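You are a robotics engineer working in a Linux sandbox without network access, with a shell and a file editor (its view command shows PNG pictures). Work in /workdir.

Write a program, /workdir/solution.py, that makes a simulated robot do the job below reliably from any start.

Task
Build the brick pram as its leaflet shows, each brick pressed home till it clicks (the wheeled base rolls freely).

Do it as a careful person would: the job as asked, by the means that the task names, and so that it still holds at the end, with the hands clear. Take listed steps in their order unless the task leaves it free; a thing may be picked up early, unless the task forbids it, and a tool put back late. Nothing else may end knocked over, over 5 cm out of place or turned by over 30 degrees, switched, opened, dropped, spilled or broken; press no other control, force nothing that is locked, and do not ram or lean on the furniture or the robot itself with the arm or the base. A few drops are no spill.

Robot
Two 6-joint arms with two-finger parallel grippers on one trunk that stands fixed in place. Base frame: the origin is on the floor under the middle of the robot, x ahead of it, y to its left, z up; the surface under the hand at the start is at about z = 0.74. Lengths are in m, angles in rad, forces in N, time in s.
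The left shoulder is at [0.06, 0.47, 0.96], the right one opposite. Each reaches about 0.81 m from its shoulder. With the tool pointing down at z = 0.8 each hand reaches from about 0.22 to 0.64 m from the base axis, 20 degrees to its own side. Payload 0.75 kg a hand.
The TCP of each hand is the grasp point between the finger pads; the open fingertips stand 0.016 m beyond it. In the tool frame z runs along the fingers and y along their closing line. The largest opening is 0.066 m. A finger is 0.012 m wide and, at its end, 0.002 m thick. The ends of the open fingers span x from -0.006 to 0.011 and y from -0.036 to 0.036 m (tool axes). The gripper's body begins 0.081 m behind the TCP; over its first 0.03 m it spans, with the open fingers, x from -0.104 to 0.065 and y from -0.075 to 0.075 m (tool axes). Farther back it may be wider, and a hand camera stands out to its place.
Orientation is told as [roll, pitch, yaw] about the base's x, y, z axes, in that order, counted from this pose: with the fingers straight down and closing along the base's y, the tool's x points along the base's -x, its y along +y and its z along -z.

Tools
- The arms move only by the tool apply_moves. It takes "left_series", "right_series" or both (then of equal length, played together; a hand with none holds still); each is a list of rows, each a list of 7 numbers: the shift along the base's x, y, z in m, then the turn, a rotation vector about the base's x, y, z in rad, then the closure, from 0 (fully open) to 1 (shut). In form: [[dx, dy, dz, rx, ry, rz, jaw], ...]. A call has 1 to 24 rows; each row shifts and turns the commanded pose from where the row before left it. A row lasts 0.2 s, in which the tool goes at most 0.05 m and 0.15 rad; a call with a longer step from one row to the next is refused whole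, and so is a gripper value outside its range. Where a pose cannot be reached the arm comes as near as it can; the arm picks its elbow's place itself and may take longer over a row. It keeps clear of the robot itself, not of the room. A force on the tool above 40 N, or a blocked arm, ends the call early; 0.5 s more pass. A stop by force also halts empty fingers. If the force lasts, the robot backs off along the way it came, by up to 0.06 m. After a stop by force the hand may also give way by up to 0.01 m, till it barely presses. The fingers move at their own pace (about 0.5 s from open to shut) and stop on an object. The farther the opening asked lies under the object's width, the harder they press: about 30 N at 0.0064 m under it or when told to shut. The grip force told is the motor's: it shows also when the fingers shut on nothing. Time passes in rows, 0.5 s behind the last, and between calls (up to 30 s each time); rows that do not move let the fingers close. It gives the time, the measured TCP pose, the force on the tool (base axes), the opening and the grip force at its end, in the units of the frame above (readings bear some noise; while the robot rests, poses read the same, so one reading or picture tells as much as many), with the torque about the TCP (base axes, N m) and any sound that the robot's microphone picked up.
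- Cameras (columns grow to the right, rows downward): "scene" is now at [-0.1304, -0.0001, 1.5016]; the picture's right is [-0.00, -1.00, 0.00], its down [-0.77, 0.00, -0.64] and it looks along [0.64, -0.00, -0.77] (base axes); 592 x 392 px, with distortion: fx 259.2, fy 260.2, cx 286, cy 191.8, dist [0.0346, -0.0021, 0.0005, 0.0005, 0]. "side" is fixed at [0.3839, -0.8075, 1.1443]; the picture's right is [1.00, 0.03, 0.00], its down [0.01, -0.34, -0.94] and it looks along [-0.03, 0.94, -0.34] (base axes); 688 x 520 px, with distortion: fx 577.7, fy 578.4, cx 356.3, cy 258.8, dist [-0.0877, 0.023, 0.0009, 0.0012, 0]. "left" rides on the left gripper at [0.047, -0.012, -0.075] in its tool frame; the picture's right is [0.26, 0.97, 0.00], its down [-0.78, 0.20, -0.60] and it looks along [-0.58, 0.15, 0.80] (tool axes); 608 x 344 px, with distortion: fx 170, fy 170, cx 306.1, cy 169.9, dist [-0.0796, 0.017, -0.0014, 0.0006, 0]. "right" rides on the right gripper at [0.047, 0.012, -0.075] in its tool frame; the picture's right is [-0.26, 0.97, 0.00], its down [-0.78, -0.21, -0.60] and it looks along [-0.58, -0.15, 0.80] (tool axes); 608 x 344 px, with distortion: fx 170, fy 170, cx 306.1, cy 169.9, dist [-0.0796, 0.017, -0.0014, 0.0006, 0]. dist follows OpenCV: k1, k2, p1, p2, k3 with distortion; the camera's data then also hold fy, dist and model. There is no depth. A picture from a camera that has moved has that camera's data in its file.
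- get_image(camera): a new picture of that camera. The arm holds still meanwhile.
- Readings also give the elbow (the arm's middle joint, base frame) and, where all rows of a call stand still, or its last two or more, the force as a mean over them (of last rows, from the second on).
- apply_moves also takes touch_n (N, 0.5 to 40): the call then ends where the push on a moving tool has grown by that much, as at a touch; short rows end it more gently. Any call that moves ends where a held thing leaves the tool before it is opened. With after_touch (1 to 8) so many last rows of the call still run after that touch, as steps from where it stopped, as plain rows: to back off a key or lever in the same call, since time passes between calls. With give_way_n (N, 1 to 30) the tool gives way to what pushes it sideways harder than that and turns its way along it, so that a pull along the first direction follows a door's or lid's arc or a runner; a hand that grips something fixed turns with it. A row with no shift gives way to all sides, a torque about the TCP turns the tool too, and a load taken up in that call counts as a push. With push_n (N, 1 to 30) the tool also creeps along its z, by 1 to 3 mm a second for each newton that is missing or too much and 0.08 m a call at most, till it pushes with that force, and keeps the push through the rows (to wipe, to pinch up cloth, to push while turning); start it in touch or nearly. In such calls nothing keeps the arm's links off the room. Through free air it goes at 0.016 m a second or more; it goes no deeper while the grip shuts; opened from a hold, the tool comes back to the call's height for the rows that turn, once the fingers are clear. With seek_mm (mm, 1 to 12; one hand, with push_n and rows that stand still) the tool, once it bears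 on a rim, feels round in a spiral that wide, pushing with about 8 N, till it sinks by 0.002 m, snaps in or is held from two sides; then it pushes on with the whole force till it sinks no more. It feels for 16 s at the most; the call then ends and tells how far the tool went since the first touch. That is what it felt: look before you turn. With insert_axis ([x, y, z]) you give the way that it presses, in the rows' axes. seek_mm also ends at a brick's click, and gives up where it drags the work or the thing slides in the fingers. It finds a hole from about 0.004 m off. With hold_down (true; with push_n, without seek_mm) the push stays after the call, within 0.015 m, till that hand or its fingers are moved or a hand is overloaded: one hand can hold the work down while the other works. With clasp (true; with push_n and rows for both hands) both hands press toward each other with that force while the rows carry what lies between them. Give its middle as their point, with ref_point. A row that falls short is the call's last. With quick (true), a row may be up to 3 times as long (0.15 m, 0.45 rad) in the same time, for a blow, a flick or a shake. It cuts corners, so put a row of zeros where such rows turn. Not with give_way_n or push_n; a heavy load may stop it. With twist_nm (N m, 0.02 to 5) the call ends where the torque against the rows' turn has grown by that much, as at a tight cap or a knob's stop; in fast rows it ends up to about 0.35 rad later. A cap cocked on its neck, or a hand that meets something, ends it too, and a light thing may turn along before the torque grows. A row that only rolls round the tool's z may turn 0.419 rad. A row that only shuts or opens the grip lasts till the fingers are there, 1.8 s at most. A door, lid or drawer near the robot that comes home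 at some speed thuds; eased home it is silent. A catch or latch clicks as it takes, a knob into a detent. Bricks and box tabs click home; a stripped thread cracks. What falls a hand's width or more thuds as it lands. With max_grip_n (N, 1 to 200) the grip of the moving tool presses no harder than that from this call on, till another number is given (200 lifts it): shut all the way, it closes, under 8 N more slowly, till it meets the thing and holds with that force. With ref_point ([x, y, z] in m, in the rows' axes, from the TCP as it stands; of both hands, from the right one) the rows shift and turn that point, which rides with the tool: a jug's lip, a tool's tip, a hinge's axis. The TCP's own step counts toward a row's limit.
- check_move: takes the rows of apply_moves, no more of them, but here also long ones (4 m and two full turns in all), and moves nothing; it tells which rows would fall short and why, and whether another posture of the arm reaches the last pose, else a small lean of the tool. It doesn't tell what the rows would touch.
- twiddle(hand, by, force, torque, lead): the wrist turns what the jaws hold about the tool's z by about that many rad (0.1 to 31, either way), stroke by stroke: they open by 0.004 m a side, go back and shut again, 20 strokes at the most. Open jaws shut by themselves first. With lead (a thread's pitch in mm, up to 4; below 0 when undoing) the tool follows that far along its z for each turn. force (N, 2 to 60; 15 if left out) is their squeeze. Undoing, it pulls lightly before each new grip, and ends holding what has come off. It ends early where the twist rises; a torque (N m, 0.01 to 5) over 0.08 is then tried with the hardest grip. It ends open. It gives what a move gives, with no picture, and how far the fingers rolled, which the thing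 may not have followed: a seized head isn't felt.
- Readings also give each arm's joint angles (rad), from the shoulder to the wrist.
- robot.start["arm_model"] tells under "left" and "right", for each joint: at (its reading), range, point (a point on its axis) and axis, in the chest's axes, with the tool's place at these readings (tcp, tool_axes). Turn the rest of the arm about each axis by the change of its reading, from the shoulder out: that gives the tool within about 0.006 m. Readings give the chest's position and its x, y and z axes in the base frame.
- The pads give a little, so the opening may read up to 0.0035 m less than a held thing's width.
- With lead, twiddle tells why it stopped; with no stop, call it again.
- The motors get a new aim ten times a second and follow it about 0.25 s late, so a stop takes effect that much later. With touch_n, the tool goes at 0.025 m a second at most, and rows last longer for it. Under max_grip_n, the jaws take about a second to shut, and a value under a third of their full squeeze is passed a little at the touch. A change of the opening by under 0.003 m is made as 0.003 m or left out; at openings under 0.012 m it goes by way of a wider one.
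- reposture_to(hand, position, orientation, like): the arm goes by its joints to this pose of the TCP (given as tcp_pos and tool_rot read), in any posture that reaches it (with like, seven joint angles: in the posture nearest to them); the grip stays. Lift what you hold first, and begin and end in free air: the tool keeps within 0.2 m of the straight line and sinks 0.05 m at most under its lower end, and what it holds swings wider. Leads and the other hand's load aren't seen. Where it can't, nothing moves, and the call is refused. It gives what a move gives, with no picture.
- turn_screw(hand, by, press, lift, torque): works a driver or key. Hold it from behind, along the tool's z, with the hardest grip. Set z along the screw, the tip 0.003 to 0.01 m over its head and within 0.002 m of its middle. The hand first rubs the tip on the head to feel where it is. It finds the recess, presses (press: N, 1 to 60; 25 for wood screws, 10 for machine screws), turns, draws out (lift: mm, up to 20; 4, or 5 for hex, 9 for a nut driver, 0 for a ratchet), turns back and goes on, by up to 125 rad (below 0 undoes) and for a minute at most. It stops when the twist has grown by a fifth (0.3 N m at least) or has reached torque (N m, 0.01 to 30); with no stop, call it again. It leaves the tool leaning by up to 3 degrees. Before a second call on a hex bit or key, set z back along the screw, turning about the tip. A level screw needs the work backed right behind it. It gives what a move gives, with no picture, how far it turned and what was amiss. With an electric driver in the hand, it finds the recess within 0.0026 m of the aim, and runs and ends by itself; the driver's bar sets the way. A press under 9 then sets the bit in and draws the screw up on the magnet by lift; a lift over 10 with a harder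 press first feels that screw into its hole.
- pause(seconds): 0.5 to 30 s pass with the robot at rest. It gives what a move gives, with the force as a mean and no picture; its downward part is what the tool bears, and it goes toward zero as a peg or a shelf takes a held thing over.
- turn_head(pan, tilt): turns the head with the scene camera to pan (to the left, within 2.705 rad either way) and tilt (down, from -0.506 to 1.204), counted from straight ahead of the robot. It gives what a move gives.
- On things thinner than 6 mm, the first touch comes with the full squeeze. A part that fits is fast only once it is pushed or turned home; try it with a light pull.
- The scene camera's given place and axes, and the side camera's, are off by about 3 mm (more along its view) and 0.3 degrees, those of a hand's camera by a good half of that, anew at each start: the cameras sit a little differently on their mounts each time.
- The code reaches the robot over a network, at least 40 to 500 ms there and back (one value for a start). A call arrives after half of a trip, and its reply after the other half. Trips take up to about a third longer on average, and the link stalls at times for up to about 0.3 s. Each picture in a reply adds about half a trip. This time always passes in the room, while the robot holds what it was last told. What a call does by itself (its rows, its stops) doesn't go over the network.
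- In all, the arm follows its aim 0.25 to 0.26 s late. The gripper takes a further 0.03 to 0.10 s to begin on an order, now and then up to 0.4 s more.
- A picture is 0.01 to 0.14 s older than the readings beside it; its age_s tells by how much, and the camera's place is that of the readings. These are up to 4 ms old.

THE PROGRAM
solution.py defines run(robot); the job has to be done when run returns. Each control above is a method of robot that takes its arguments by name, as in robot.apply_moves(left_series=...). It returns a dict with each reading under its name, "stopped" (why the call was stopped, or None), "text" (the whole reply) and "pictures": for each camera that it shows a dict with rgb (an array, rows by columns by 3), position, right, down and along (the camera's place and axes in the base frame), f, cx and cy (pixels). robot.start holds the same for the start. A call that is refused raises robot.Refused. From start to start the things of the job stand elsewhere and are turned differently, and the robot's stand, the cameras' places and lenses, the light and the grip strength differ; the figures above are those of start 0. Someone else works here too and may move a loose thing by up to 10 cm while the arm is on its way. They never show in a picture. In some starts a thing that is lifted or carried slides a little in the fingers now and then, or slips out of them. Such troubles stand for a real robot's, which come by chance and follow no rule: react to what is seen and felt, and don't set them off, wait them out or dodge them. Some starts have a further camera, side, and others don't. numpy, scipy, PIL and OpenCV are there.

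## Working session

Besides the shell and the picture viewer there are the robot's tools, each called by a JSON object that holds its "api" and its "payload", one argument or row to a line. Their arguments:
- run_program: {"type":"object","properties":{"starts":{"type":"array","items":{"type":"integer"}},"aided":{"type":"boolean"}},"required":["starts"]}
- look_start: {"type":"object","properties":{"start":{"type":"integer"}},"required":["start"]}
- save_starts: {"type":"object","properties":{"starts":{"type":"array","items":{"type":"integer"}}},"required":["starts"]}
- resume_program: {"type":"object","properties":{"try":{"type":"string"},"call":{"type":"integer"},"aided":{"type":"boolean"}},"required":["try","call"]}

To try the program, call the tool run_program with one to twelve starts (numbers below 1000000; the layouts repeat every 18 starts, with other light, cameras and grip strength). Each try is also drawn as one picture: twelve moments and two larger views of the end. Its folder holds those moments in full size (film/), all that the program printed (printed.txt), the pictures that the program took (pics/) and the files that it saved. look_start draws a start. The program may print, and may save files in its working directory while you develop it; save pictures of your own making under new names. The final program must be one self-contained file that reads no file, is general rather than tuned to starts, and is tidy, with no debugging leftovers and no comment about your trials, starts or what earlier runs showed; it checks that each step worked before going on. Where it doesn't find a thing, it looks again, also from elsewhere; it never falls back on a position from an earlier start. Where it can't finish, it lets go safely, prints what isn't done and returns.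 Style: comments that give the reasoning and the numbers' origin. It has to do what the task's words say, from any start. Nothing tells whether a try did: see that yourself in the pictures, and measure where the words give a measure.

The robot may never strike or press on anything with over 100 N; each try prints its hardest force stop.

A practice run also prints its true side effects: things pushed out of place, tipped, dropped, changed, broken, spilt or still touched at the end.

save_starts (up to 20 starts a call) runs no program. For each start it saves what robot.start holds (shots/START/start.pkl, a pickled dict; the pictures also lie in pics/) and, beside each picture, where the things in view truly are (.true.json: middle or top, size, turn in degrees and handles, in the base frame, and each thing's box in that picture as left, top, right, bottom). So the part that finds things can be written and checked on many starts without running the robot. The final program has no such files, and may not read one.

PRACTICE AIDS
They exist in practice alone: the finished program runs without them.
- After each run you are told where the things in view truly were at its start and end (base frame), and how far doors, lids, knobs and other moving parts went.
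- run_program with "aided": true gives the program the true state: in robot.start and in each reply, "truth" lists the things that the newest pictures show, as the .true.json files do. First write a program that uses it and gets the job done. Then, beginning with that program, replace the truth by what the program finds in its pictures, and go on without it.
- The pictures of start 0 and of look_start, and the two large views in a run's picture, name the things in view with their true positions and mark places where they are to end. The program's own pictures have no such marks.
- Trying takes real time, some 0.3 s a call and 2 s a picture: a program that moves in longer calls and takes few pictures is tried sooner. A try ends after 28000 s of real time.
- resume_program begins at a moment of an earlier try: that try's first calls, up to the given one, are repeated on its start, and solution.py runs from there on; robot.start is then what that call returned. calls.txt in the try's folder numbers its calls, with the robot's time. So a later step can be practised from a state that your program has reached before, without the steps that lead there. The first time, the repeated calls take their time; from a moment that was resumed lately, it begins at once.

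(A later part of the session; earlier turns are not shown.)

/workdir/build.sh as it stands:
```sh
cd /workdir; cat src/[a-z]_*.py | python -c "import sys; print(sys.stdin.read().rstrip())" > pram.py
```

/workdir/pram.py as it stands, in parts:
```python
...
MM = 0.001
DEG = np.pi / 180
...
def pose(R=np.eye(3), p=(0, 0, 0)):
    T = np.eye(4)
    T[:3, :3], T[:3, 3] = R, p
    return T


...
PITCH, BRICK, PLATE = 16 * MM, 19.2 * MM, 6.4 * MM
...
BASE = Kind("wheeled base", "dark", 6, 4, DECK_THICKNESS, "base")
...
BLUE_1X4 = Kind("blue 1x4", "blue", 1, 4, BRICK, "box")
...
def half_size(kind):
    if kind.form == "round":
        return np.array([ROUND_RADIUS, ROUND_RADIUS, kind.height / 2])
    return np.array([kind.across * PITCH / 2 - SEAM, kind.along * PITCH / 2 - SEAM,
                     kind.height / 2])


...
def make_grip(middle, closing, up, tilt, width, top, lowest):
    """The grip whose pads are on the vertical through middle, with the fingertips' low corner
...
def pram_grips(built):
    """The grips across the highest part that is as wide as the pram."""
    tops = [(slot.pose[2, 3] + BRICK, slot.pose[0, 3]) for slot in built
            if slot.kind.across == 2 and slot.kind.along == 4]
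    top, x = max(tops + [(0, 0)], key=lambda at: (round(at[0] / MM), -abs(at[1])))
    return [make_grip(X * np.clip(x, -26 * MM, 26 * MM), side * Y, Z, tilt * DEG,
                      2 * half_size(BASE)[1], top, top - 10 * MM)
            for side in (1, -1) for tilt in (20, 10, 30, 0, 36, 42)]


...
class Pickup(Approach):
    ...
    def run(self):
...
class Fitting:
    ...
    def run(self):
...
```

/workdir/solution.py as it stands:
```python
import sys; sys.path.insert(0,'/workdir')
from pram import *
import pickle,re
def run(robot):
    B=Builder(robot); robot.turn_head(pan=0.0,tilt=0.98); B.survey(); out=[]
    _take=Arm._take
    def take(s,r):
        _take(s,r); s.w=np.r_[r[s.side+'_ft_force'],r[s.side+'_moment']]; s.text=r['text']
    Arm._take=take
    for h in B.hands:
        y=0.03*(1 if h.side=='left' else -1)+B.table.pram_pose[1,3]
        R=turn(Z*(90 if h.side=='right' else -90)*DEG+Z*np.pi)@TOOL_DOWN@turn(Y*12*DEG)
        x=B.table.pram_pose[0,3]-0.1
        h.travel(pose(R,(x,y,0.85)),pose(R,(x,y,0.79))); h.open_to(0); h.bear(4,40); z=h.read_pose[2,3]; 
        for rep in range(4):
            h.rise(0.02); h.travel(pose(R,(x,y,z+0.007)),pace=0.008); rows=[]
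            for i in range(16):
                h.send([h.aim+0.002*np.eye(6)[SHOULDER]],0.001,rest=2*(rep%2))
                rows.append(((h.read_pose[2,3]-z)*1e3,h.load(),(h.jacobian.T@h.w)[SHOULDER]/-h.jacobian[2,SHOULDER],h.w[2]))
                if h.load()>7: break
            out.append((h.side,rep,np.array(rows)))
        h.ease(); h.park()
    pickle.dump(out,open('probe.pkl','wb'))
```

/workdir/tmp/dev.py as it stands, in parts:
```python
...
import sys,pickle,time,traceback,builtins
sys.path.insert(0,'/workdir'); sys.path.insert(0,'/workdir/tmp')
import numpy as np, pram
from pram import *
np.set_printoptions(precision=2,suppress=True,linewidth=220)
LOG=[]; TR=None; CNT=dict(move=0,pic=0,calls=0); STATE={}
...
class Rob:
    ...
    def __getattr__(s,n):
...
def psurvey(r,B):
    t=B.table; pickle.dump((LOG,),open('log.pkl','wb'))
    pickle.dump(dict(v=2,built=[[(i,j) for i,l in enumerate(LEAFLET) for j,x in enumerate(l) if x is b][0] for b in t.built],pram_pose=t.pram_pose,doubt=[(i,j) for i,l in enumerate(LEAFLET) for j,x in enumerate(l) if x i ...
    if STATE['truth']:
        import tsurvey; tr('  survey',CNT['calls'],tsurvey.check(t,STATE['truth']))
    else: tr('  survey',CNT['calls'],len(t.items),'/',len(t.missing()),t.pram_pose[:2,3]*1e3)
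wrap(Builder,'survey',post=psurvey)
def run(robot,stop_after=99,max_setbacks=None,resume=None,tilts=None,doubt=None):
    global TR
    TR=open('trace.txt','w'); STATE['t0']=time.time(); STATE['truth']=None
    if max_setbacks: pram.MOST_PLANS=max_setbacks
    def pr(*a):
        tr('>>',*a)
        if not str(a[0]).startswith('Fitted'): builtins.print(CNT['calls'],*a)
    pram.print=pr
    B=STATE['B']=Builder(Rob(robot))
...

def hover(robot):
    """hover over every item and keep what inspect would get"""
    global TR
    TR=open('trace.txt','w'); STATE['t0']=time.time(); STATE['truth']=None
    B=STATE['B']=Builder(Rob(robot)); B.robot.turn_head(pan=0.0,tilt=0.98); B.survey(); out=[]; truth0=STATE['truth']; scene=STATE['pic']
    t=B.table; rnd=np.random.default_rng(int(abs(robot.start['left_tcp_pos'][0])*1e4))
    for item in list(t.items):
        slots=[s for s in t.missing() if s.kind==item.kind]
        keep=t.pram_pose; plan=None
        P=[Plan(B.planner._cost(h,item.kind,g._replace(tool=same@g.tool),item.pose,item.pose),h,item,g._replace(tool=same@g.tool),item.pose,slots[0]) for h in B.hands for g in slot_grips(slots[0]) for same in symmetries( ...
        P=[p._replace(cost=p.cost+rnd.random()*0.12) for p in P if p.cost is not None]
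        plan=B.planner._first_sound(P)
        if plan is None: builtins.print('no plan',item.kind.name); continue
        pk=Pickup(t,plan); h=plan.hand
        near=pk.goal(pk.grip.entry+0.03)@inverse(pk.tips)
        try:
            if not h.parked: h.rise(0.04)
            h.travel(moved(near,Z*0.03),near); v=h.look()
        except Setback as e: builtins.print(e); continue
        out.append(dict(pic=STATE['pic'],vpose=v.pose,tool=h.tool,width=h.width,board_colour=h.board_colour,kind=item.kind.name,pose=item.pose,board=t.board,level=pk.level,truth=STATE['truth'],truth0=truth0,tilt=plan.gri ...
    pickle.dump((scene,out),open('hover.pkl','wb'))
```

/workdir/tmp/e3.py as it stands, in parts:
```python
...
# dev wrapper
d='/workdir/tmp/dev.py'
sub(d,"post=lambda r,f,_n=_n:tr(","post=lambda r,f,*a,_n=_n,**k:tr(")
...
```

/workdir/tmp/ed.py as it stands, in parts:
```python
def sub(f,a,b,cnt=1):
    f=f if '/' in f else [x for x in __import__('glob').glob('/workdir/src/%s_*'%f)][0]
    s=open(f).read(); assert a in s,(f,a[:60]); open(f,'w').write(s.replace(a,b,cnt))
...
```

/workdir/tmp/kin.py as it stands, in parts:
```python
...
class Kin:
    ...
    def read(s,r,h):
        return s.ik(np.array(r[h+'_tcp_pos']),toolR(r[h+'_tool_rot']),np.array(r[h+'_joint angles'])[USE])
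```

```bash
cd /workdir && sed -n 1,300p src/h_skills.py
```

```text
# ---------------------------------------------------------------------------------------------
# Picking up and putting down
# ---------------------------------------------------------------------------------------------

CARRY_HEIGHT = 0.04     # over the loose bricks, yet so low that one that slips stays near


def tolerance(x, y, z, *angles):
    """From millimetres and degrees."""
    return np.r_[np.array([x, y, z]) * MM, np.array(angles) * DEG]


def find_again(view, shapes, T, radii=(0.035,)):
    """The pose of a known thing, with one of these shapes, within a few centimetres of T."""
    fits, yaws = [], np.arange(-15, 16, 5) * DEG
    for shape in shapes:
        for guess in [spot(view, shape, T, yaws, radius).pose for radius in radii] + [T]:
            seen = locate(view, shape, guess, spread(6 * MM, 4 * DEG))
            fits.append((support(view, shape, seen), seen))
    found, seen = max(fits, key=lambda fit: (fit[0] - 0.3).sum())
    if found.mean() < 0.4:
        raise Setback("it is not where it was")
    return seen


def identify(view, item, kinds, level, slant):
    """From afar, bricks of one colour look alike and a fallen one like an upright one.  From
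    close by, the colour suggests what lies there and the edges decide, as gloss can wash a
    colour out.  Gives the kind, its pose as seen and the level pose that it was sought from."""
    foot, guesses = pose(p=(*item.middle()[:2], level)), []
    for kind in dict.fromkeys(kinds):
        for rest in rests(kind):
            span = 360 // len(symmetries(kind)) if abs(rest[2, 2]) > 0.9 else 360
            for first in range(0, span, 90):
                yaws = np.arange(first, min(span, first + 90), 15) * DEG
                guesses.append((kind, spot(view, SHAPES[kind], foot @ rest, yaws, 0.03)))
    least = max(0.6 * max(sighting.score for _, sighting in guesses), 20)
    guesses = [(kind, spot(view, SHAPES[kind], rough.pose, np.arange(-9, 10, 3) * DEG, 0.006).pose)
               for kind, rough in guesses if rough.score > least]
    shifts = [0] if guesses else [0, -0.012, 0.012]
    guesses += [(item.kind, moved(item.pose, (x, y, 0))) for x in shifts for y in shifts]
    fits = []
    for kind, guess in guesses:
        try:
            seen = locate(view, SHAPES[kind], guess, spread(6 * MM, slant))
            found = support(view, SHAPES[kind], seen)
            colour = spot(view, SHAPES[kind], seen, [0], MM)
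        except Setback:
            continue
        if found.mean() > 0.6 - 0.25 * min(colour.fill + 0.4, 0):
            likely = 1 if guess[2, 2] > 0.9 else 0.4       # few bricks have fallen over
            fits.append((likely * (found - 0.6).sum() + 0.02 * colour.score, kind, seen, guess))
    return max(fits, key=lambda fit: fit[0])[1:] if fits else None


class Approach:
    """Guides the empty hand to the planned grip on a thing."""

    def __init__(self, table, plan, shape, T):
        self.table, self.hand, self.grip = table, plan.hand, plan.grip
        self.shape, self.pose, self.up = shape, T, T[2, :3]
        # A brick on the board's edge or loose on the pram may lie aslant, and then tells nothing
        # of where down is.
        sides = [table.inside_board(corner) for corner in apply(T, shape.corners())]
        self.riding = plan.item is not table.pram and plan.item.riding
        self.level = (min(sides) > 3 * MM or max(sides) < -3 * MM) and not self.riding
        # A level frame between the fingertips: x toward the camera, y along the closing line.
        self.tips = pose(turn(Y * -self.grip.tilt) @ np.diag([1, -1, -1]), TIP)

    def goal(self, height=0.0):
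        return self.pose @ self.grip.tool @ self.tips @ pose(p=Z * height)

    def go(self, height, pace=0.012):
        self.hand.travel(self.goal(height) @ inverse(self.tips), pace=pace)

    def sight(self, height, again=True):
        """For Hand.line_up.  The thing may have been nudged sideways, but it lies as it did."""
        if again:
            view, guess = self.hand.look(), levelled(self.pose, self.up)
            seen = locate(view, self.shape, guess, spread(2.5 * MM, 2.5 * DEG))
            self.pose = self.hand.register(seen, guess, level=False, axes=Z)
            if support(view, self.shape, self.pose).mean() < 0.4:
                raise Setback("it is no longer where it was")
        return self.goal(height), self.tips

    def come_near(self):
        """Goes to 3 cm over the thing."""
        hand = self.hand
        if hand.closure:
            hand.open_to(FULL_OPENING)
        near = self.goal(self.grip.entry + 0.03) @ inverse(self.tips)
        path = [moved(near, Z * 0.05), near]
        if hand.stretch(path[0]) > 0.595:
            path[0][:3, 3] -= 0.03 * unit(hand.kinematics.wrist(near) * (1, 1, 0))
        hand.travel(*path)

    def settle(self):
        """Goes to just over the studs."""
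        above = self.grip.entry + STUD_HEIGHT + 4 * MM
        self.go(above)
        self.sight(above)
        if not self.hand.line_up(lambda again: self.sight(above, again), 0,
                                 tolerance(2.3, 1.7, 2.3, 2, 2.3, 2.3), 4):
            raise Setback("the hand does not settle over it")


class Pickup(Approach):
    """Takes a loose brick or the pram."""

    def __init__(self, table, plan):
        self.item, self.is_pram = plan.item, plan.item is table.pram
        thing = (table.pram, table.pram_pose) if self.is_pram else (plan.item.shape, plan.item.pose)
        super().__init__(table, plan, *thing)

    def run(self):
        hand, grip = self.hand, self.grip
        self.table.rider = None     # if this fails, the pram has to be reviewed anew
        self.come_near()
        known = self.is_pram or self.item.inspected
        seen = find_again(hand.look(), [self.shape], self.pose) if known else self.inspect()
        self.pose = hand.register(seen, self.pose, self.level)
        self.up = self.pose[2, :3]
        self.settle()
        if grip.opening < FULL_OPENING:
            hand.open_to(grip.opening)
        else:
            self.thread()
        self.go(0, pace=0.004)
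        self.sight(0)
        depth = 0.65 if grip.entry < 6 * MM else 1.1
        if not hand.line_up(lambda again: self.sight(0, again), 0,
                            tolerance(1.6, 2.3, depth, 2, 2.3, 3), 4):
            raise Setback("the fingers do not get down beside it")
        miss, _ = hand.miss(self.goal(), self.tips)
        hand.open_to(0)
        if abs(hand.width + MM - grip.width) > 3 * MM:      # the pads give by about 1 mm
            raise Setback("the fingers did not close on it")
        # The pads have centred it and set it square to their closing line.
        hand.held = nudged(self.tips, -miss * (1, 0, 1, 0, 1, 0)) @ inverse(self.tips) \
            @ inverse(grip.tool)
        hand.docked = self.riding

    def inspect(self):
        """Looks whether the brick is what and where the survey took it to be, if need be from a
        second place, where the gloss lies elsewhere.  Gives its pose."""
        hand, item = self.hand, self.item
        kinds = [slot.kind for slot in self.table.missing() if slot.kind.colour == item.kind.colour]
        for aside in (0, 0.03):
            if aside:
                hand.travel(moved(hand.tool, unit(hand.tool[:3, 0] * (1, 1, 0)) * aside))
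            fit = identify(hand.look(), item, kinds, self.table.level(item.middle()),
                           (4 if self.level else 7) * DEG)
            if fit:
                break
        else:
            self.table.phantoms.append(item)
            raise Setback("it is not where it was")
        kind, seen, resting = fit
        seen, resting = min(((seen @ same, resting @ same) for same in symmetries(kind)),
                            key=lambda pair: -np.trace(pair[0][:3, :3].T @ item.pose[:3, :3]))
        as_planned = kind == item.kind and np.linalg.norm(offset(item.pose, seen)[3:]) < 30 * DEG
        found = Item(kind, resting, inspected=True)
        found.pose = moved(resting, (item.middle() - found.middle()) * (1, 1, 0))
        self.table.items[self.table.items.index(item)] = self.item = found
        if not as_planned:
            raise Setback(f"from close by it is a {kind.name} that lies otherwise")
        self.pose = found.pose
        return seen

    def thread(self):
        """Across four studs the open fingers have only 1.2 mm to spare on each side."""
        inside, drop = self.grip.entry - 2 * MM, 6 * MM
        for _ in range(6):
            self.hand.line_up(lambda again: self.sight(inside, again), drop,
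                              tolerance(1.6, 0.45, 1.2, 1, 2, 1.4), 4)
            miss, _ = self.hand.miss(self.goal(inside), self.tips)
            self.hand.sink(self.goal(), self.tips, miss[2] + 1.5 * MM)
            miss, _ = self.hand.miss(*self.sight(inside))
            if miss[2] < 0.8 * MM and abs(miss[1]) < 1.8 * MM:
                return
            self.go(inside + drop)
            self.sight(inside)
        raise Setback("the fingers do not get over its ends")


def check_hold(hand, grip):
    if hand.width < grip.width - 4 * MM:
        hand.held = None
        raise Setback("it slipped out of the fingers")


def let_go(hand, opening):
    hand.ease()
    hand.open_to(opening)
    hand.held, hand.docked = None, False
    hand.rise(0.03)


def lift_off(hand):
    """Raises what has been gripped to the height for carrying, or off the pram."""
    hand.rise(max(BOARD_Z + CARRY_HEIGHT + 0.012 - hand.tool[2, 3], 0.025))
    hand.docked = False


def lower(hand, grip):
    """Lowers the held thing till it stands, by feel, as that height is known only roughly."""
    for _ in range(20):
        check_hold(hand, grip)
        height = hand.tool[2, 3]
        hand.travel(moved(hand.tool, Z * -4 * MM), pace=0.003)
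        if hand.tool[2, 3] > height - 1.3 * MM:
            break


def put_down(hand, grip, goal):
    lift_off(hand)
    tool = goal @ inverse(hand.held)
    here = hand.tool
    height = max(here[2, 3], tool[2, 3] + CARRY_HEIGHT)
    hand.travel(moved(here, Z * (height - here[2, 3])), moved(tool, Z * (height - tool[2, 3])),
                pace=0.025)
    hand.travel(moved(tool, Z * 10 * MM), pace=0.012)
    lower(hand, grip)
    let_go(hand, grip.opening)


# ---------------------------------------------------------------------------------------------
# Fitting a brick
# ---------------------------------------------------------------------------------------------

# Studs enter a brick only within about 0.65 mm of the right place; it then drops by 0.9 mm.
CATCH, DROP = 0.65 * MM, 0.9 * MM
LANDING = 0.55 * MM     # the scatter of a brick's place as it is set down
ERRORS = np.linspace(-1.5, 1.5, 61) * MM    # that the camera may make along the pram


def catches(error):
    """The chance that the studs catch a brick that is so far off."""
    return 0.8 * np.exp(-(error / CATCH) ** 4)


def bell(value, width):
    return np.exp(-0.5 * (value / width) ** 2)


class Fitting:
    """Takes the held brick to its slot and presses it home."""

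    def __init__(self, table, plan):
        self.table, self.hand, self.grip, self.slot = table, plan.hand, plan.grip, plan.slot
        self.shape, self.gripped = SHAPES[plan.slot.kind], plan.hand.held
        self.pram_pose, self.pram_support = table.pram_pose, 0.7
        # Turns the brick's frame so that it has the pram's axes when the brick is in place.
        self.square = pose(plan.goal[:3, :3].T @ table.pram_pose[:3, :3])
        # The camera's error, as measured on bricks that had gone home: it is larger when it looks
        # along the pram, and the edge of a neighbour draws that of the brick.
        self.likelihoods = bell(ERRORS - (0.5 * MM if self.slot.berth[0] else 0),
                                (0.4 if self.slot.closing[1] else 0.3) * MM)
        self.clicks, self.pops = plan.hand.clicks, plan.hand.pops
        # The brick is set down on the side away from any neighbour and slid across the pram, by
        # this much more than the camera says.
        self.side = np.sign(self.slot.pose[1, 3]) or 1
        self.doubt = (1.8 if self.slot.slim else 1.0) * MM
        # Heights are seen up to 1.3 mm off, so they are judged against those seen on the studs.
        self.heights, self.hand_on_studs = [], plan.hand.read_pose[2, 3]

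    @property
    def on_studs(self):
        return np.median(self.heights or [STUD_HEIGHT])

    def seat(self, height=0.0):
        return self.pram_pose @ pose(p=self.slot.pose[:3, 3] + Z * height)

    def carried(self):
        return self.hand.held @ self.square

    def gap(self):
        return offset(self.seat(), self.hand.tool @ self.carried())

    def clicked(self):
        return self.hand.clicks > self.clicks

    def sunk(self):
        gap = self.gap()
        return np.linalg.norm(gap[:2]) < 2.5 * MM \
            and -2.5 * MM < gap[2] < max(STUD_HEIGHT / 2, self.on_studs - 2.6 * MM)

    def see_brick(self, view):
        """Each fit starts from the pose in which the brick was gripped, or the small errors of
        fit upon fit would add up.  A brick that has slid in the fingers is sought afresh."""
        hand, shape = self.hand, self.shape
        view.screens = [(self.table.pram, self.pram_pose, 0)]
        guess = hand.tool @ self.gripped
        seen = locate(view, shape, guess, spread(1.5 * MM, 2.5 * DEG))
        if np.linalg.norm(offset(guess, seen)[:3]) > 2.5 * MM \
                or support(view, shape, seen).mean() < 0.5:
            seen = max(seen, locate(view, shape, seen, spread(4 * MM, 6 * DEG)),
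                       key=lambda T: support(view, shape, T).mean())
            self.gripped = inverse(hand.tool) @ seen
        hand.held = inverse(hand.tool) @ seen
```

```bash
cd /workdir && sed -n 300,600p src/h_skills.py
```

```text
        hand.held = inverse(hand.tool) @ seen
        view.screens = [(shape, seen, 0.7 * MM)]
        return seen

    def look(self):
        """Measures brick and pram.  Gives whether the pram stands on its four wheels, as a brick
        that touches it may tip it or lift it, or None if it is not found then."""
        hand, pram = self.hand, self.table.pram
        check_hold(hand, self.grip)
        try:
            view = hand.look()
            self.see_brick(view)
            seen = locate(view, pram, self.pram_pose, spread(2.5 * MM, 2 * DEG))
            if support(view, pram, seen).mean() < 0.85 * self.pram_support:
                seen = find_again(view, [pram], self.table.pram_pose, (0.03, 0.07))
            self.pram_support = max(support(view, pram, seen).mean(), 0.6)
        except Setback:
            if hand.docked:
                return None
            raise
        self.table.pram_pose = levelled(seen)
        self.table.pram_pose[2, 3] = BOARD_Z + DECK_HEIGHT
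        self.pram_pose = seen if hand.docked else hand.register(seen, self.table.pram_pose, axes=Z)
        return self.pram_pose[2, 2] > np.cos(3 * DEG)

    def run(self):
        self.table.doubtful = self.slot
        if self.hand.docked and not self.lift():    # it was gripped on the pram, and is stuck
            return self.finish()
        self.come_near()
        self.come_down()
        for _ in range(14):
            if self.table.wheel_margin() < WHEEL_MARGIN \
                    or self.hand.stretch(self.hand.tool) > LONGEST_STRETCH + 0.008:
                raise Setback("the pram has rolled too far")
            if not self.line_up():
                continue
            if self.touch() and self.slide() and self.press():
                return self.leave()
            if not self.lift():
                return self.finish()
        raise Misfit("the brick does not go onto its studs")

    def come_near(self):
        """Carries the brick low as far as it can, then over the pram, and finds that."""
        hand, pram = self.hand, self.table.pram
        lift_off(hand)
        check_hold(hand, self.grip)
        self.see_brick(hand.look())
        height = max(pram.corners()[:, 2].max() - self.slot.pose[2, 3], 0) + 24 * MM
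        over = self.seat(height) @ inverse(self.carried())
        away = (hand.tool[:3, 3] - over[:3, 3]) * (1, 1, 0)
        path = [moved(over, unit(away) * min(0.1, np.linalg.norm(away))), over]
        if np.linalg.norm(away) > 0.18:
            path.insert(0, moved(over, unit(away) * 0.16 + Z * (hand.tool[2, 3] - over[2, 3])))
        hand.travel(*path, pace=0.03)
        check_hold(hand, self.grip)
        view = hand.look()
        view.blind = np.maximum(view.blind, view.silhouette(self.shape, self.see_brick(view)))
        self.pram_pose = hand.register(find_again(view, [pram], self.pram_pose), self.pram_pose)

    def sight(self, place):
        """For Hand.line_up, toward a place that is given from the seat."""
        def sight(again):
            if again:
                self.look()
            return nudged(self.seat(), place), self.carried()
        return sight

    def come_down(self):
        """To just over the neighbours, then past them to just over the studs."""
        berth = self.slot.berth
        for height, aside in ((BRICK + 11 * MM if berth.any() else 17 * MM, 2.1 * MM),
                              (10 * MM, 0.9 * MM)):
            place = np.r_[berth * (aside + self.doubt), height, 0, 0, 0]
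            self.hand.travel(nudged(self.seat(), place) @ inverse(self.carried()), pace=0.008)
            self.look()
            if not self.hand.line_up(self.sight(place), 0, tolerance(1.4, 1.4, 3, 1.7, 1.7, 2), 4):
                raise Setback("the brick does not settle over its place")

    def waist(self):
        """How the brick moves over the pram as the waist turns."""
        return self.hand.response(self.seat(), self.carried())[:, WAIST]

    def swing(self):
        """The turn of the waist that takes a brick 3 mm toward the neighbour that guides it.  The
        pram rolls back from it, and that leaves the brick two seams off, which the studs catch."""
        return 3 * MM / self.waist()[0] if self.slot.abuts else 0.0

    def line_up(self):
        """Along x the brick has to be right before it touches, since the pram then rolls along
        with it; the aim is the place with the best chance after the tries so far."""
        slot, waist = self.slot, self.waist()
        ahead = ERRORS[np.argmax(bell(ERRORS[:, None] - ERRORS, LANDING) @ self.likelihoods)]
        aside = self.side * (self.doubt + 0.9 * MM)
        # Its top leans away from a neighbour that it slides toward, so as not to meet it early.
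        place = np.array([ahead, aside, STUD_HEIGHT, -slot.berth[1] * 1.5 * DEG, 0,
                          aside * waist[5] / waist[1]])
        # A turn may put the outermost studs off by 0.25 mm sideways and by 0.35 mm in height.
        span = (slot.extent - 0.99) * PITCH / 2
        limits = tolerance(0.45, 0.9, 1.5, 1, 1, 5)
        limits[3:] = np.minimum(limits[3:], MM * np.r_[0.35 / span[::-1], 0.25 / span.max()])
        if slot.abuts:
            place -= self.swing() * waist
            place[0], place[4], limits[0] = -0.8 * MM, 0.5 * DEG, 0.8 * MM
        return self.hand.line_up(self.sight(place), 3.4 * MM, limits, 4)

    def set_down(self, swing=0.0):
        """Lowers the brick till it bears lightly.  Gives whether the pram stays level."""
        hand, load = self.hand, 2 if self.slot.overhangs else 2.5
        clearance = max(0, hand.read_pose[2, 3] - self.hand_on_studs)
        hand.docked, self.clicks = True, hand.clicks
        hand.sink(self.seat(), self.carried(), clearance - 0.8 * MM, swing)
        hand.bear(load)
        return self.look()

    def touch(self):
        """Gives whether the brick has come to rest on its studs, with a chance to be caught."""
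        self.hand_on_studs = self.hand.read_pose[2, 3] - (self.gap()[2] - self.on_studs)
        level, gap = self.set_down(self.swing()), self.gap()
        if level and gap[2] < -3 * MM:
            self.hand.docked = False
            raise Misfit("there is nothing under the brick")
        if gap[2] > STUD_HEIGHT + 1.8 * MM:     # it rests on a neighbour
            self.likelihoods *= 1 - catches(gap[0] - ERRORS)
            return False
        chance = catches(gap[0] - ERRORS) @ self.likelihoods / self.likelihoods.sum()
        return level and (chance > 0.1 or gap[2] < self.on_studs - DROP
                          or self.slot.abuts and gap[0] > 0)

    def slide(self):
        """Slides the brick across the studs, which the waist does at a constant height.  Gives
        whether it dropped in or stuck there."""
        hand, side, waist = self.hand, self.side, self.waist()[1]
        first = gap = self.gap()
        if self.heights and abs(gap[1]) < self.doubt and gap[2] < self.on_studs - DROP:
            return True
        edge = hand.edges()[int(side * waist > 0), WAIST]
        slack, strain = (hand.angles - hand.aim)[WAIST] + edge, 0.0
        # The arm bends by 3 or 4 mm before a brick begins to slide.
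        while strain < 6 * MM and side * gap[1] > 0.2 * MM - self.doubt:
            if abs(gap[1]) > self.doubt or strain > 0:
                self.heights.append(gap[2])
            step = np.clip(side * gap[1] + self.doubt, MM, 1.8 * MM)
            hand.urge(WAIST, slack - side * step / waist)
            if not self.look():
                return False
            last, gap = gap, self.gap()
            slack, strain = 0, strain + step - side * (last[1] - gap[1])
            if abs(gap[1]) < self.doubt and gap[2] < first[2] - 0.6 * DROP:
                return True
        if abs(gap[1]) < self.doubt and strain >= 6 * MM:
            return True
        self.likelihoods *= 1 - catches((first[0] + gap[0]) / 2 - ERRORS)
        return False

    def lift(self):
        """Raises the brick a little.  Gives whether it came free; if the studs have entered, the
        pram comes along."""
        hand = self.hand
        start = max(hand.read_pose[2, 3], self.hand_on_studs - 2 * MM)
        hand.move([hand.slack_aim(1)], pace=0.012)
        for wanted in (2 * MM, 4 * MM, 6 * MM, 8 * MM):
            for _ in range(12):
                if hand.read_pose[2, 3] < start + wanted:
                    hand.urge(SHOULDER, -0.004)
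            level, gap = self.look(), self.gap()
            if level and gap[2] > self.on_studs + 1.8 * MM or np.abs(gap[:2]).max() > PITCH / 2:
                hand.docked = False
                return True
            if wanted > 5 * MM and gap[2] < self.on_studs:
                break
        if level is None:       # a pram that hung on the brick would have stayed in view
            hand.docked = False
            raise Setback("the pram has rolled away")
        return False

    def press(self):
        """Presses harder step by step till the click, short of the robot's stop at 40 N; a stud
        takes up to 4.5 N.  Gives whether the brick went down.  The long bricks of the handle are
        only pressed so far that they stay on."""
        hand, start, slot = self.hand, self.hand.read_pose, self.slot
        if slot.tips_pram:
            hand.push(start, 3.3)
            return self.look() and -2.5 * MM < self.gap()[2] < self.on_studs - 0.7 * DROP
        hardest = min(40, 12 + 4.5 * slot.studs)
        for load in (3, 5.5) if slot.overhangs else np.linspace(4 + slot.studs, hardest, 6):
            if hand.push(start, load) or not self.look() or hand.force > 33 \
                    or self.sunk() and self.clicked():
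                break
        return self.sunk()

    def finish(self):
        """Presses a brick that is stuck on its studs."""
        self.set_down()
        if np.linalg.norm(self.gap()[:2]) < 2.5 * MM:
            self.press()
        self.leave()

    def leave(self):
        """The brick is left for review if no click was heard, as happens between two calls, or
        if anything was heard coming loose."""
        hand, grip = self.hand, self.grip
        sunk = self.sunk()
        # Beside the pink plate the fingertips stand between studs and have little room.
        let_go(hand, grip.width + 3.5 * MM if self.slot.kind == PINK_PLATE else grip.opening)
        if sunk and self.clicked() and hand.pops == self.pops and not self.slot.tips_pram:
            self.table.fill(self.slot)


class Review(Approach):
    """Looks after a brick that may have been left on the pram without a click.  If it is in its
    slot, the fingertips press it home from above, where they cannot slip along it."""

    def __init__(self, table, plan):
        self.slot = plan.slot
        super().__init__(table, plan, table.pram_shapes()[1], table.pram_pose)

    def find_brick(self):
        """The brick's pose in its slot's frame, or None if it is not near there."""
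        table, kind, view = self.table, self.slot.kind, self.hand.look()
        self.pose = self.hand.register(find_again(view, table.pram_shapes(), self.pose), self.pose)
        view.pose = self.hand.tool @ self.hand.mount
        seat = self.pose @ self.slot.pose

        def explains(brick):
            """The bricks beneath have like edges, so the pram must look more like one with it."""
            view.screens = []
            shapes = pram_shape(table.built, (kind, inverse(self.pose) @ brick)), table.pram
            with_it, without = ((support(view, shape, self.pose) - 0.6).sum() for shape in shapes)
            view.screens = [(table.pram, self.pose, 0)]
            return with_it > without and support(view, SHAPES[kind], brick).mean() > 0.55

        view.screens = [(table.pram, self.pose, 0)]
        brick = locate(view, SHAPES[kind], moved(seat, Z * 2 * MM),
                       tolerance(0.5, 0.5, 2.5, 1, 1, 1))
        if offset(seat, brick)[2] > -2 * MM and explains(brick):
            return inverse(seat) @ brick
        fit = identify(view, Item(kind, moved(seat, Z * 2 * MM)), [kind], seat[2, 3] + STUD_HEIGHT,
                       4 * DEG)
        return inverse(seat) @ fit[1] if fit and explains(fit[1]) else None

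    def in_slot(self, brick):
        return brick is not None and brick[2, 2] > np.cos(8 * DEG) \
            and np.linalg.norm(brick[:2, 3]) < 1.5 * MM

    def run(self):
        table, hand = self.table, self.hand
        self.come_near()
        brick, clicks, pops = self.find_brick(), hand.clicks, hand.pops
        if self.in_slot(brick):
            self.press()
            brick = self.find_brick()
        # A brick whose click went unheard is flush and stays silent now.  A round one is seen up
        # to 1.6 mm too high, but cannot have stopped half way.
        flush = STUD_HEIGHT / (1.8 if hand.clicks > clicks or self.slot.studs == 1 else 2.5)
        if brick is None:
            table.doubtful = None
        elif not self.in_slot(brick) or brick[2, 3] > flush:
            table.rider = self.slot.pose @ brick
        elif hand.pops == pops:
            table.fill(self.slot)

    def press(self):
        """The last push on a big brick is quick enough to get past the robot's stop at 40 N, and
        ends at 50 N.  The handle gets every push, as a click there may be a lower brick's."""
        hand, slot = self.hand, self.slot
        hand.open_to(self.grip.width)
        self.settle()
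        limits = tolerance(1.2, 1, 1.5, 0.45, 2.3, 1.5) if slot.tips_pram \
            else tolerance(0.8, 0.9, 1.5, 2.3, 2.3, 3)
        if not hand.line_up(lambda again: self.sight(0, again), 7 * MM, limits, 5):
            raise Setback("the fingertips do not settle over it")
        hand.sink(self.goal(), self.tips, 3 * MM)
        hand.bear(2 if slot.overhangs else 3)
        start, clicks = hand.read_pose, hand.clicks
        forces = (10, 17, 24, 30, 50)[:1 + slot.studs // 2]
        if slot.overhangs:
            forces = (4, 6.5, 8.5, 14, 20, 27)[:2 + slot.studs]
        for force in forces:
            if hand.push(start, force, 0.003 if force < 40 else 0.012) \
                    or hand.clicks > clicks and not slot.overhangs:
                break
        hand.ease()
        hand.rise(0.03)
        hand.open_to(FULL_OPENING)
```

```bash
cd /workdir && cat tmp/ed.py | head -30; python3 - <<'E'
import sys; sys.path.insert(0,'tmp')
from ed import *
sub('g','''    """The grips across the highest part that is as wide as the pram."""
''','''    """The grips across the highest part that is as wide as the pram.  The fingers are lined up
    over the side walls, which they have to get past."""
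''')
sub('g','''    return [make_grip(X * np.clip(x, -26 * MM, 26 * MM), side * Y, Z, tilt * DEG,
                      2 * half_size(BASE)[1], top, top - 10 * MM)
''','''    walls = [slot.pose[2, 3] + BRICK for slot in built if slot.kind == BLUE_1X4]
    return [make_grip(X * np.clip(x, -26 * MM, 26 * MM), side * Y, Z, tilt * DEG,
                      2 * half_size(BASE)[1], max(walls + [top]), top - 10 * MM)
''')
E
cat > mkdev.sh <<'E'
# solution.py = pram.py + logging, self-contained
cd /workdir; sh build.sh
python3 - "$@" <<'P'
import re,sys
d=open('tmp/dev.py').read()
d=d[:d.index('def hover(')]
d=d.replace("sys.path.insert(0,'/workdir'); sys.path.insert(0,'/workdir/tmp')\n","").replace("import numpy as np, pram\nfrom pram import *\n","class _G:\n    def __getattr__(s,n): return globals()[n]\n    def __setattr__(s,n,v): globals()[n]=v\npram=_G()\n")
d=d.replace("def run(robot,","def devrun(robot,").replace("import tsurvey;","sys.path.insert(0,'/workdir/tmp'); import tsurvey;")
args=sys.argv[1] if len(sys.argv)>1 else "max_setbacks=12"
open('solution.py','w').write(open('pram.py').read()+"\n\n"+d+"\ndef run(robot): devrun(robot,%s)\n"%args)
P
E
sh mkdev.sh && python3 -c "import solution; print('ok')" && grep -n "_G\|^def run\|^def devrun" solution.py; timeout 500 python3 tmp/tplan.py 9 11 2>&1 | tail -30
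```

```text
def sub(f,a,b,cnt=1):
    f=f if '/' in f else [x for x in __import__('glob').glob('/workdir/src/%s_*'%f)][0]
    s=open(f).read(); assert a in s,(f,a[:60]); open(f,'w').write(s.replace(a,b,cnt))
def between(f,a,b,new):
    f=f if '/' in f else [x for x in __import__('glob').glob('/workdir/src/%s_*'%f)][0]
    s=open(f).read(); i=s.index(a); j=s.index(b,i+1) if b else len(s); open(f,'w').write(s[:i]+new+s[j:])
ok
2250:def run(robot):
2256:class _G:
2259:pram=_G()
2336:def devrun(robot,stop_after=99,max_setbacks=None,resume=None,tilts=None,doubt=None):
2377:def run(robot): devrun(robot,max_setbacks=12)
9 0s pram->0.46,-0.00 L+42X(575,534) L+35y(494,550)  .  .  L+35y(498,549)  .  .  .  .  L+20y(422,540)  .  .  .  .  . L-26Y(552,552)
11 2s pram->0.46,-0.00 R+42X(567,535) L+35y(510,552)  .  .  L+35y(506,551)  .  .  pram->0.46,-0.02 R+30X(552,539) .  .  L+28y(425,533)  .  .  .  .  . R-26y(545,545)
```

```bash
cd /workdir && for d in runs/038_start* runs/036_start*; do echo $d $(tail -1 $d/printed.txt) $(stat -c '%y' $d/printed.txt | cut -c12-19) $(stat -c '%w' $d | cut -c12-19); done; ls runs | tail -22 | tr '\n' ' '
```

```text
runs/038_start20 built 14 {'move': 631, 'pic': 314, 'calls': 945} 2587s 17:54:54 17:11:46
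runs/038_start22 built 11 {'move': 541, 'pic': 273, 'calls': 814} 2296s 17:50:04 17:11:46
runs/038_start25 built 11 {'move': 517, 'pic': 271, 'calls': 788} 2013s 17:45:41 17:12:07
runs/038_start27 built 6 {'move': 471, 'pic': 257, 'calls': 728} 2144s 17:47:32 17:11:46
runs/038_start29 built 14 {'move': 813, 'pic': 392, 'calls': 1205} 3532s 18:10:59 17:12:07
runs/038_start31 built 2 {'move': 394, 'pic': 141, 'calls': 535} 1124s 17:30:31 17:11:46
runs/036_start11 built 2 {'move': 1022, 'pic': 306, 'calls': 1328} 2625s 13:11:44 12:27:59
runs/036_start13 built 3 {'move': 560, 'pic': 242, 'calls': 802} 2153s 13:03:55 12:28:01
runs/036_start16 built 13 {'move': 1410, 'pic': 564, 'calls': 1974} 5864s 14:05:47 12:28:01
runs/036_start2 built 12 {'move': 1047, 'pic': 425, 'calls': 1472} 3327s 13:23:48 12:28:21
runs/036_start7 built 10 {'move': 1579, 'pic': 539, 'calls': 2118} 4392s 13:41:37 12:28:25
runs/036_start9 built 2 {'move': 509, 'pic': 182, 'calls': 691} 1457s 12:52:20 12:28:01
030_start0 031_start0 032_start0 033_start0 034_start0 035_start0 036_start11 036_start13 036_start16 036_start2 036_start7 036_start9 037_start16 038_start20 038_start22 038_start25 038_start27 038_start29 038_start31 039_start22 040_start20 040_start22 
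```

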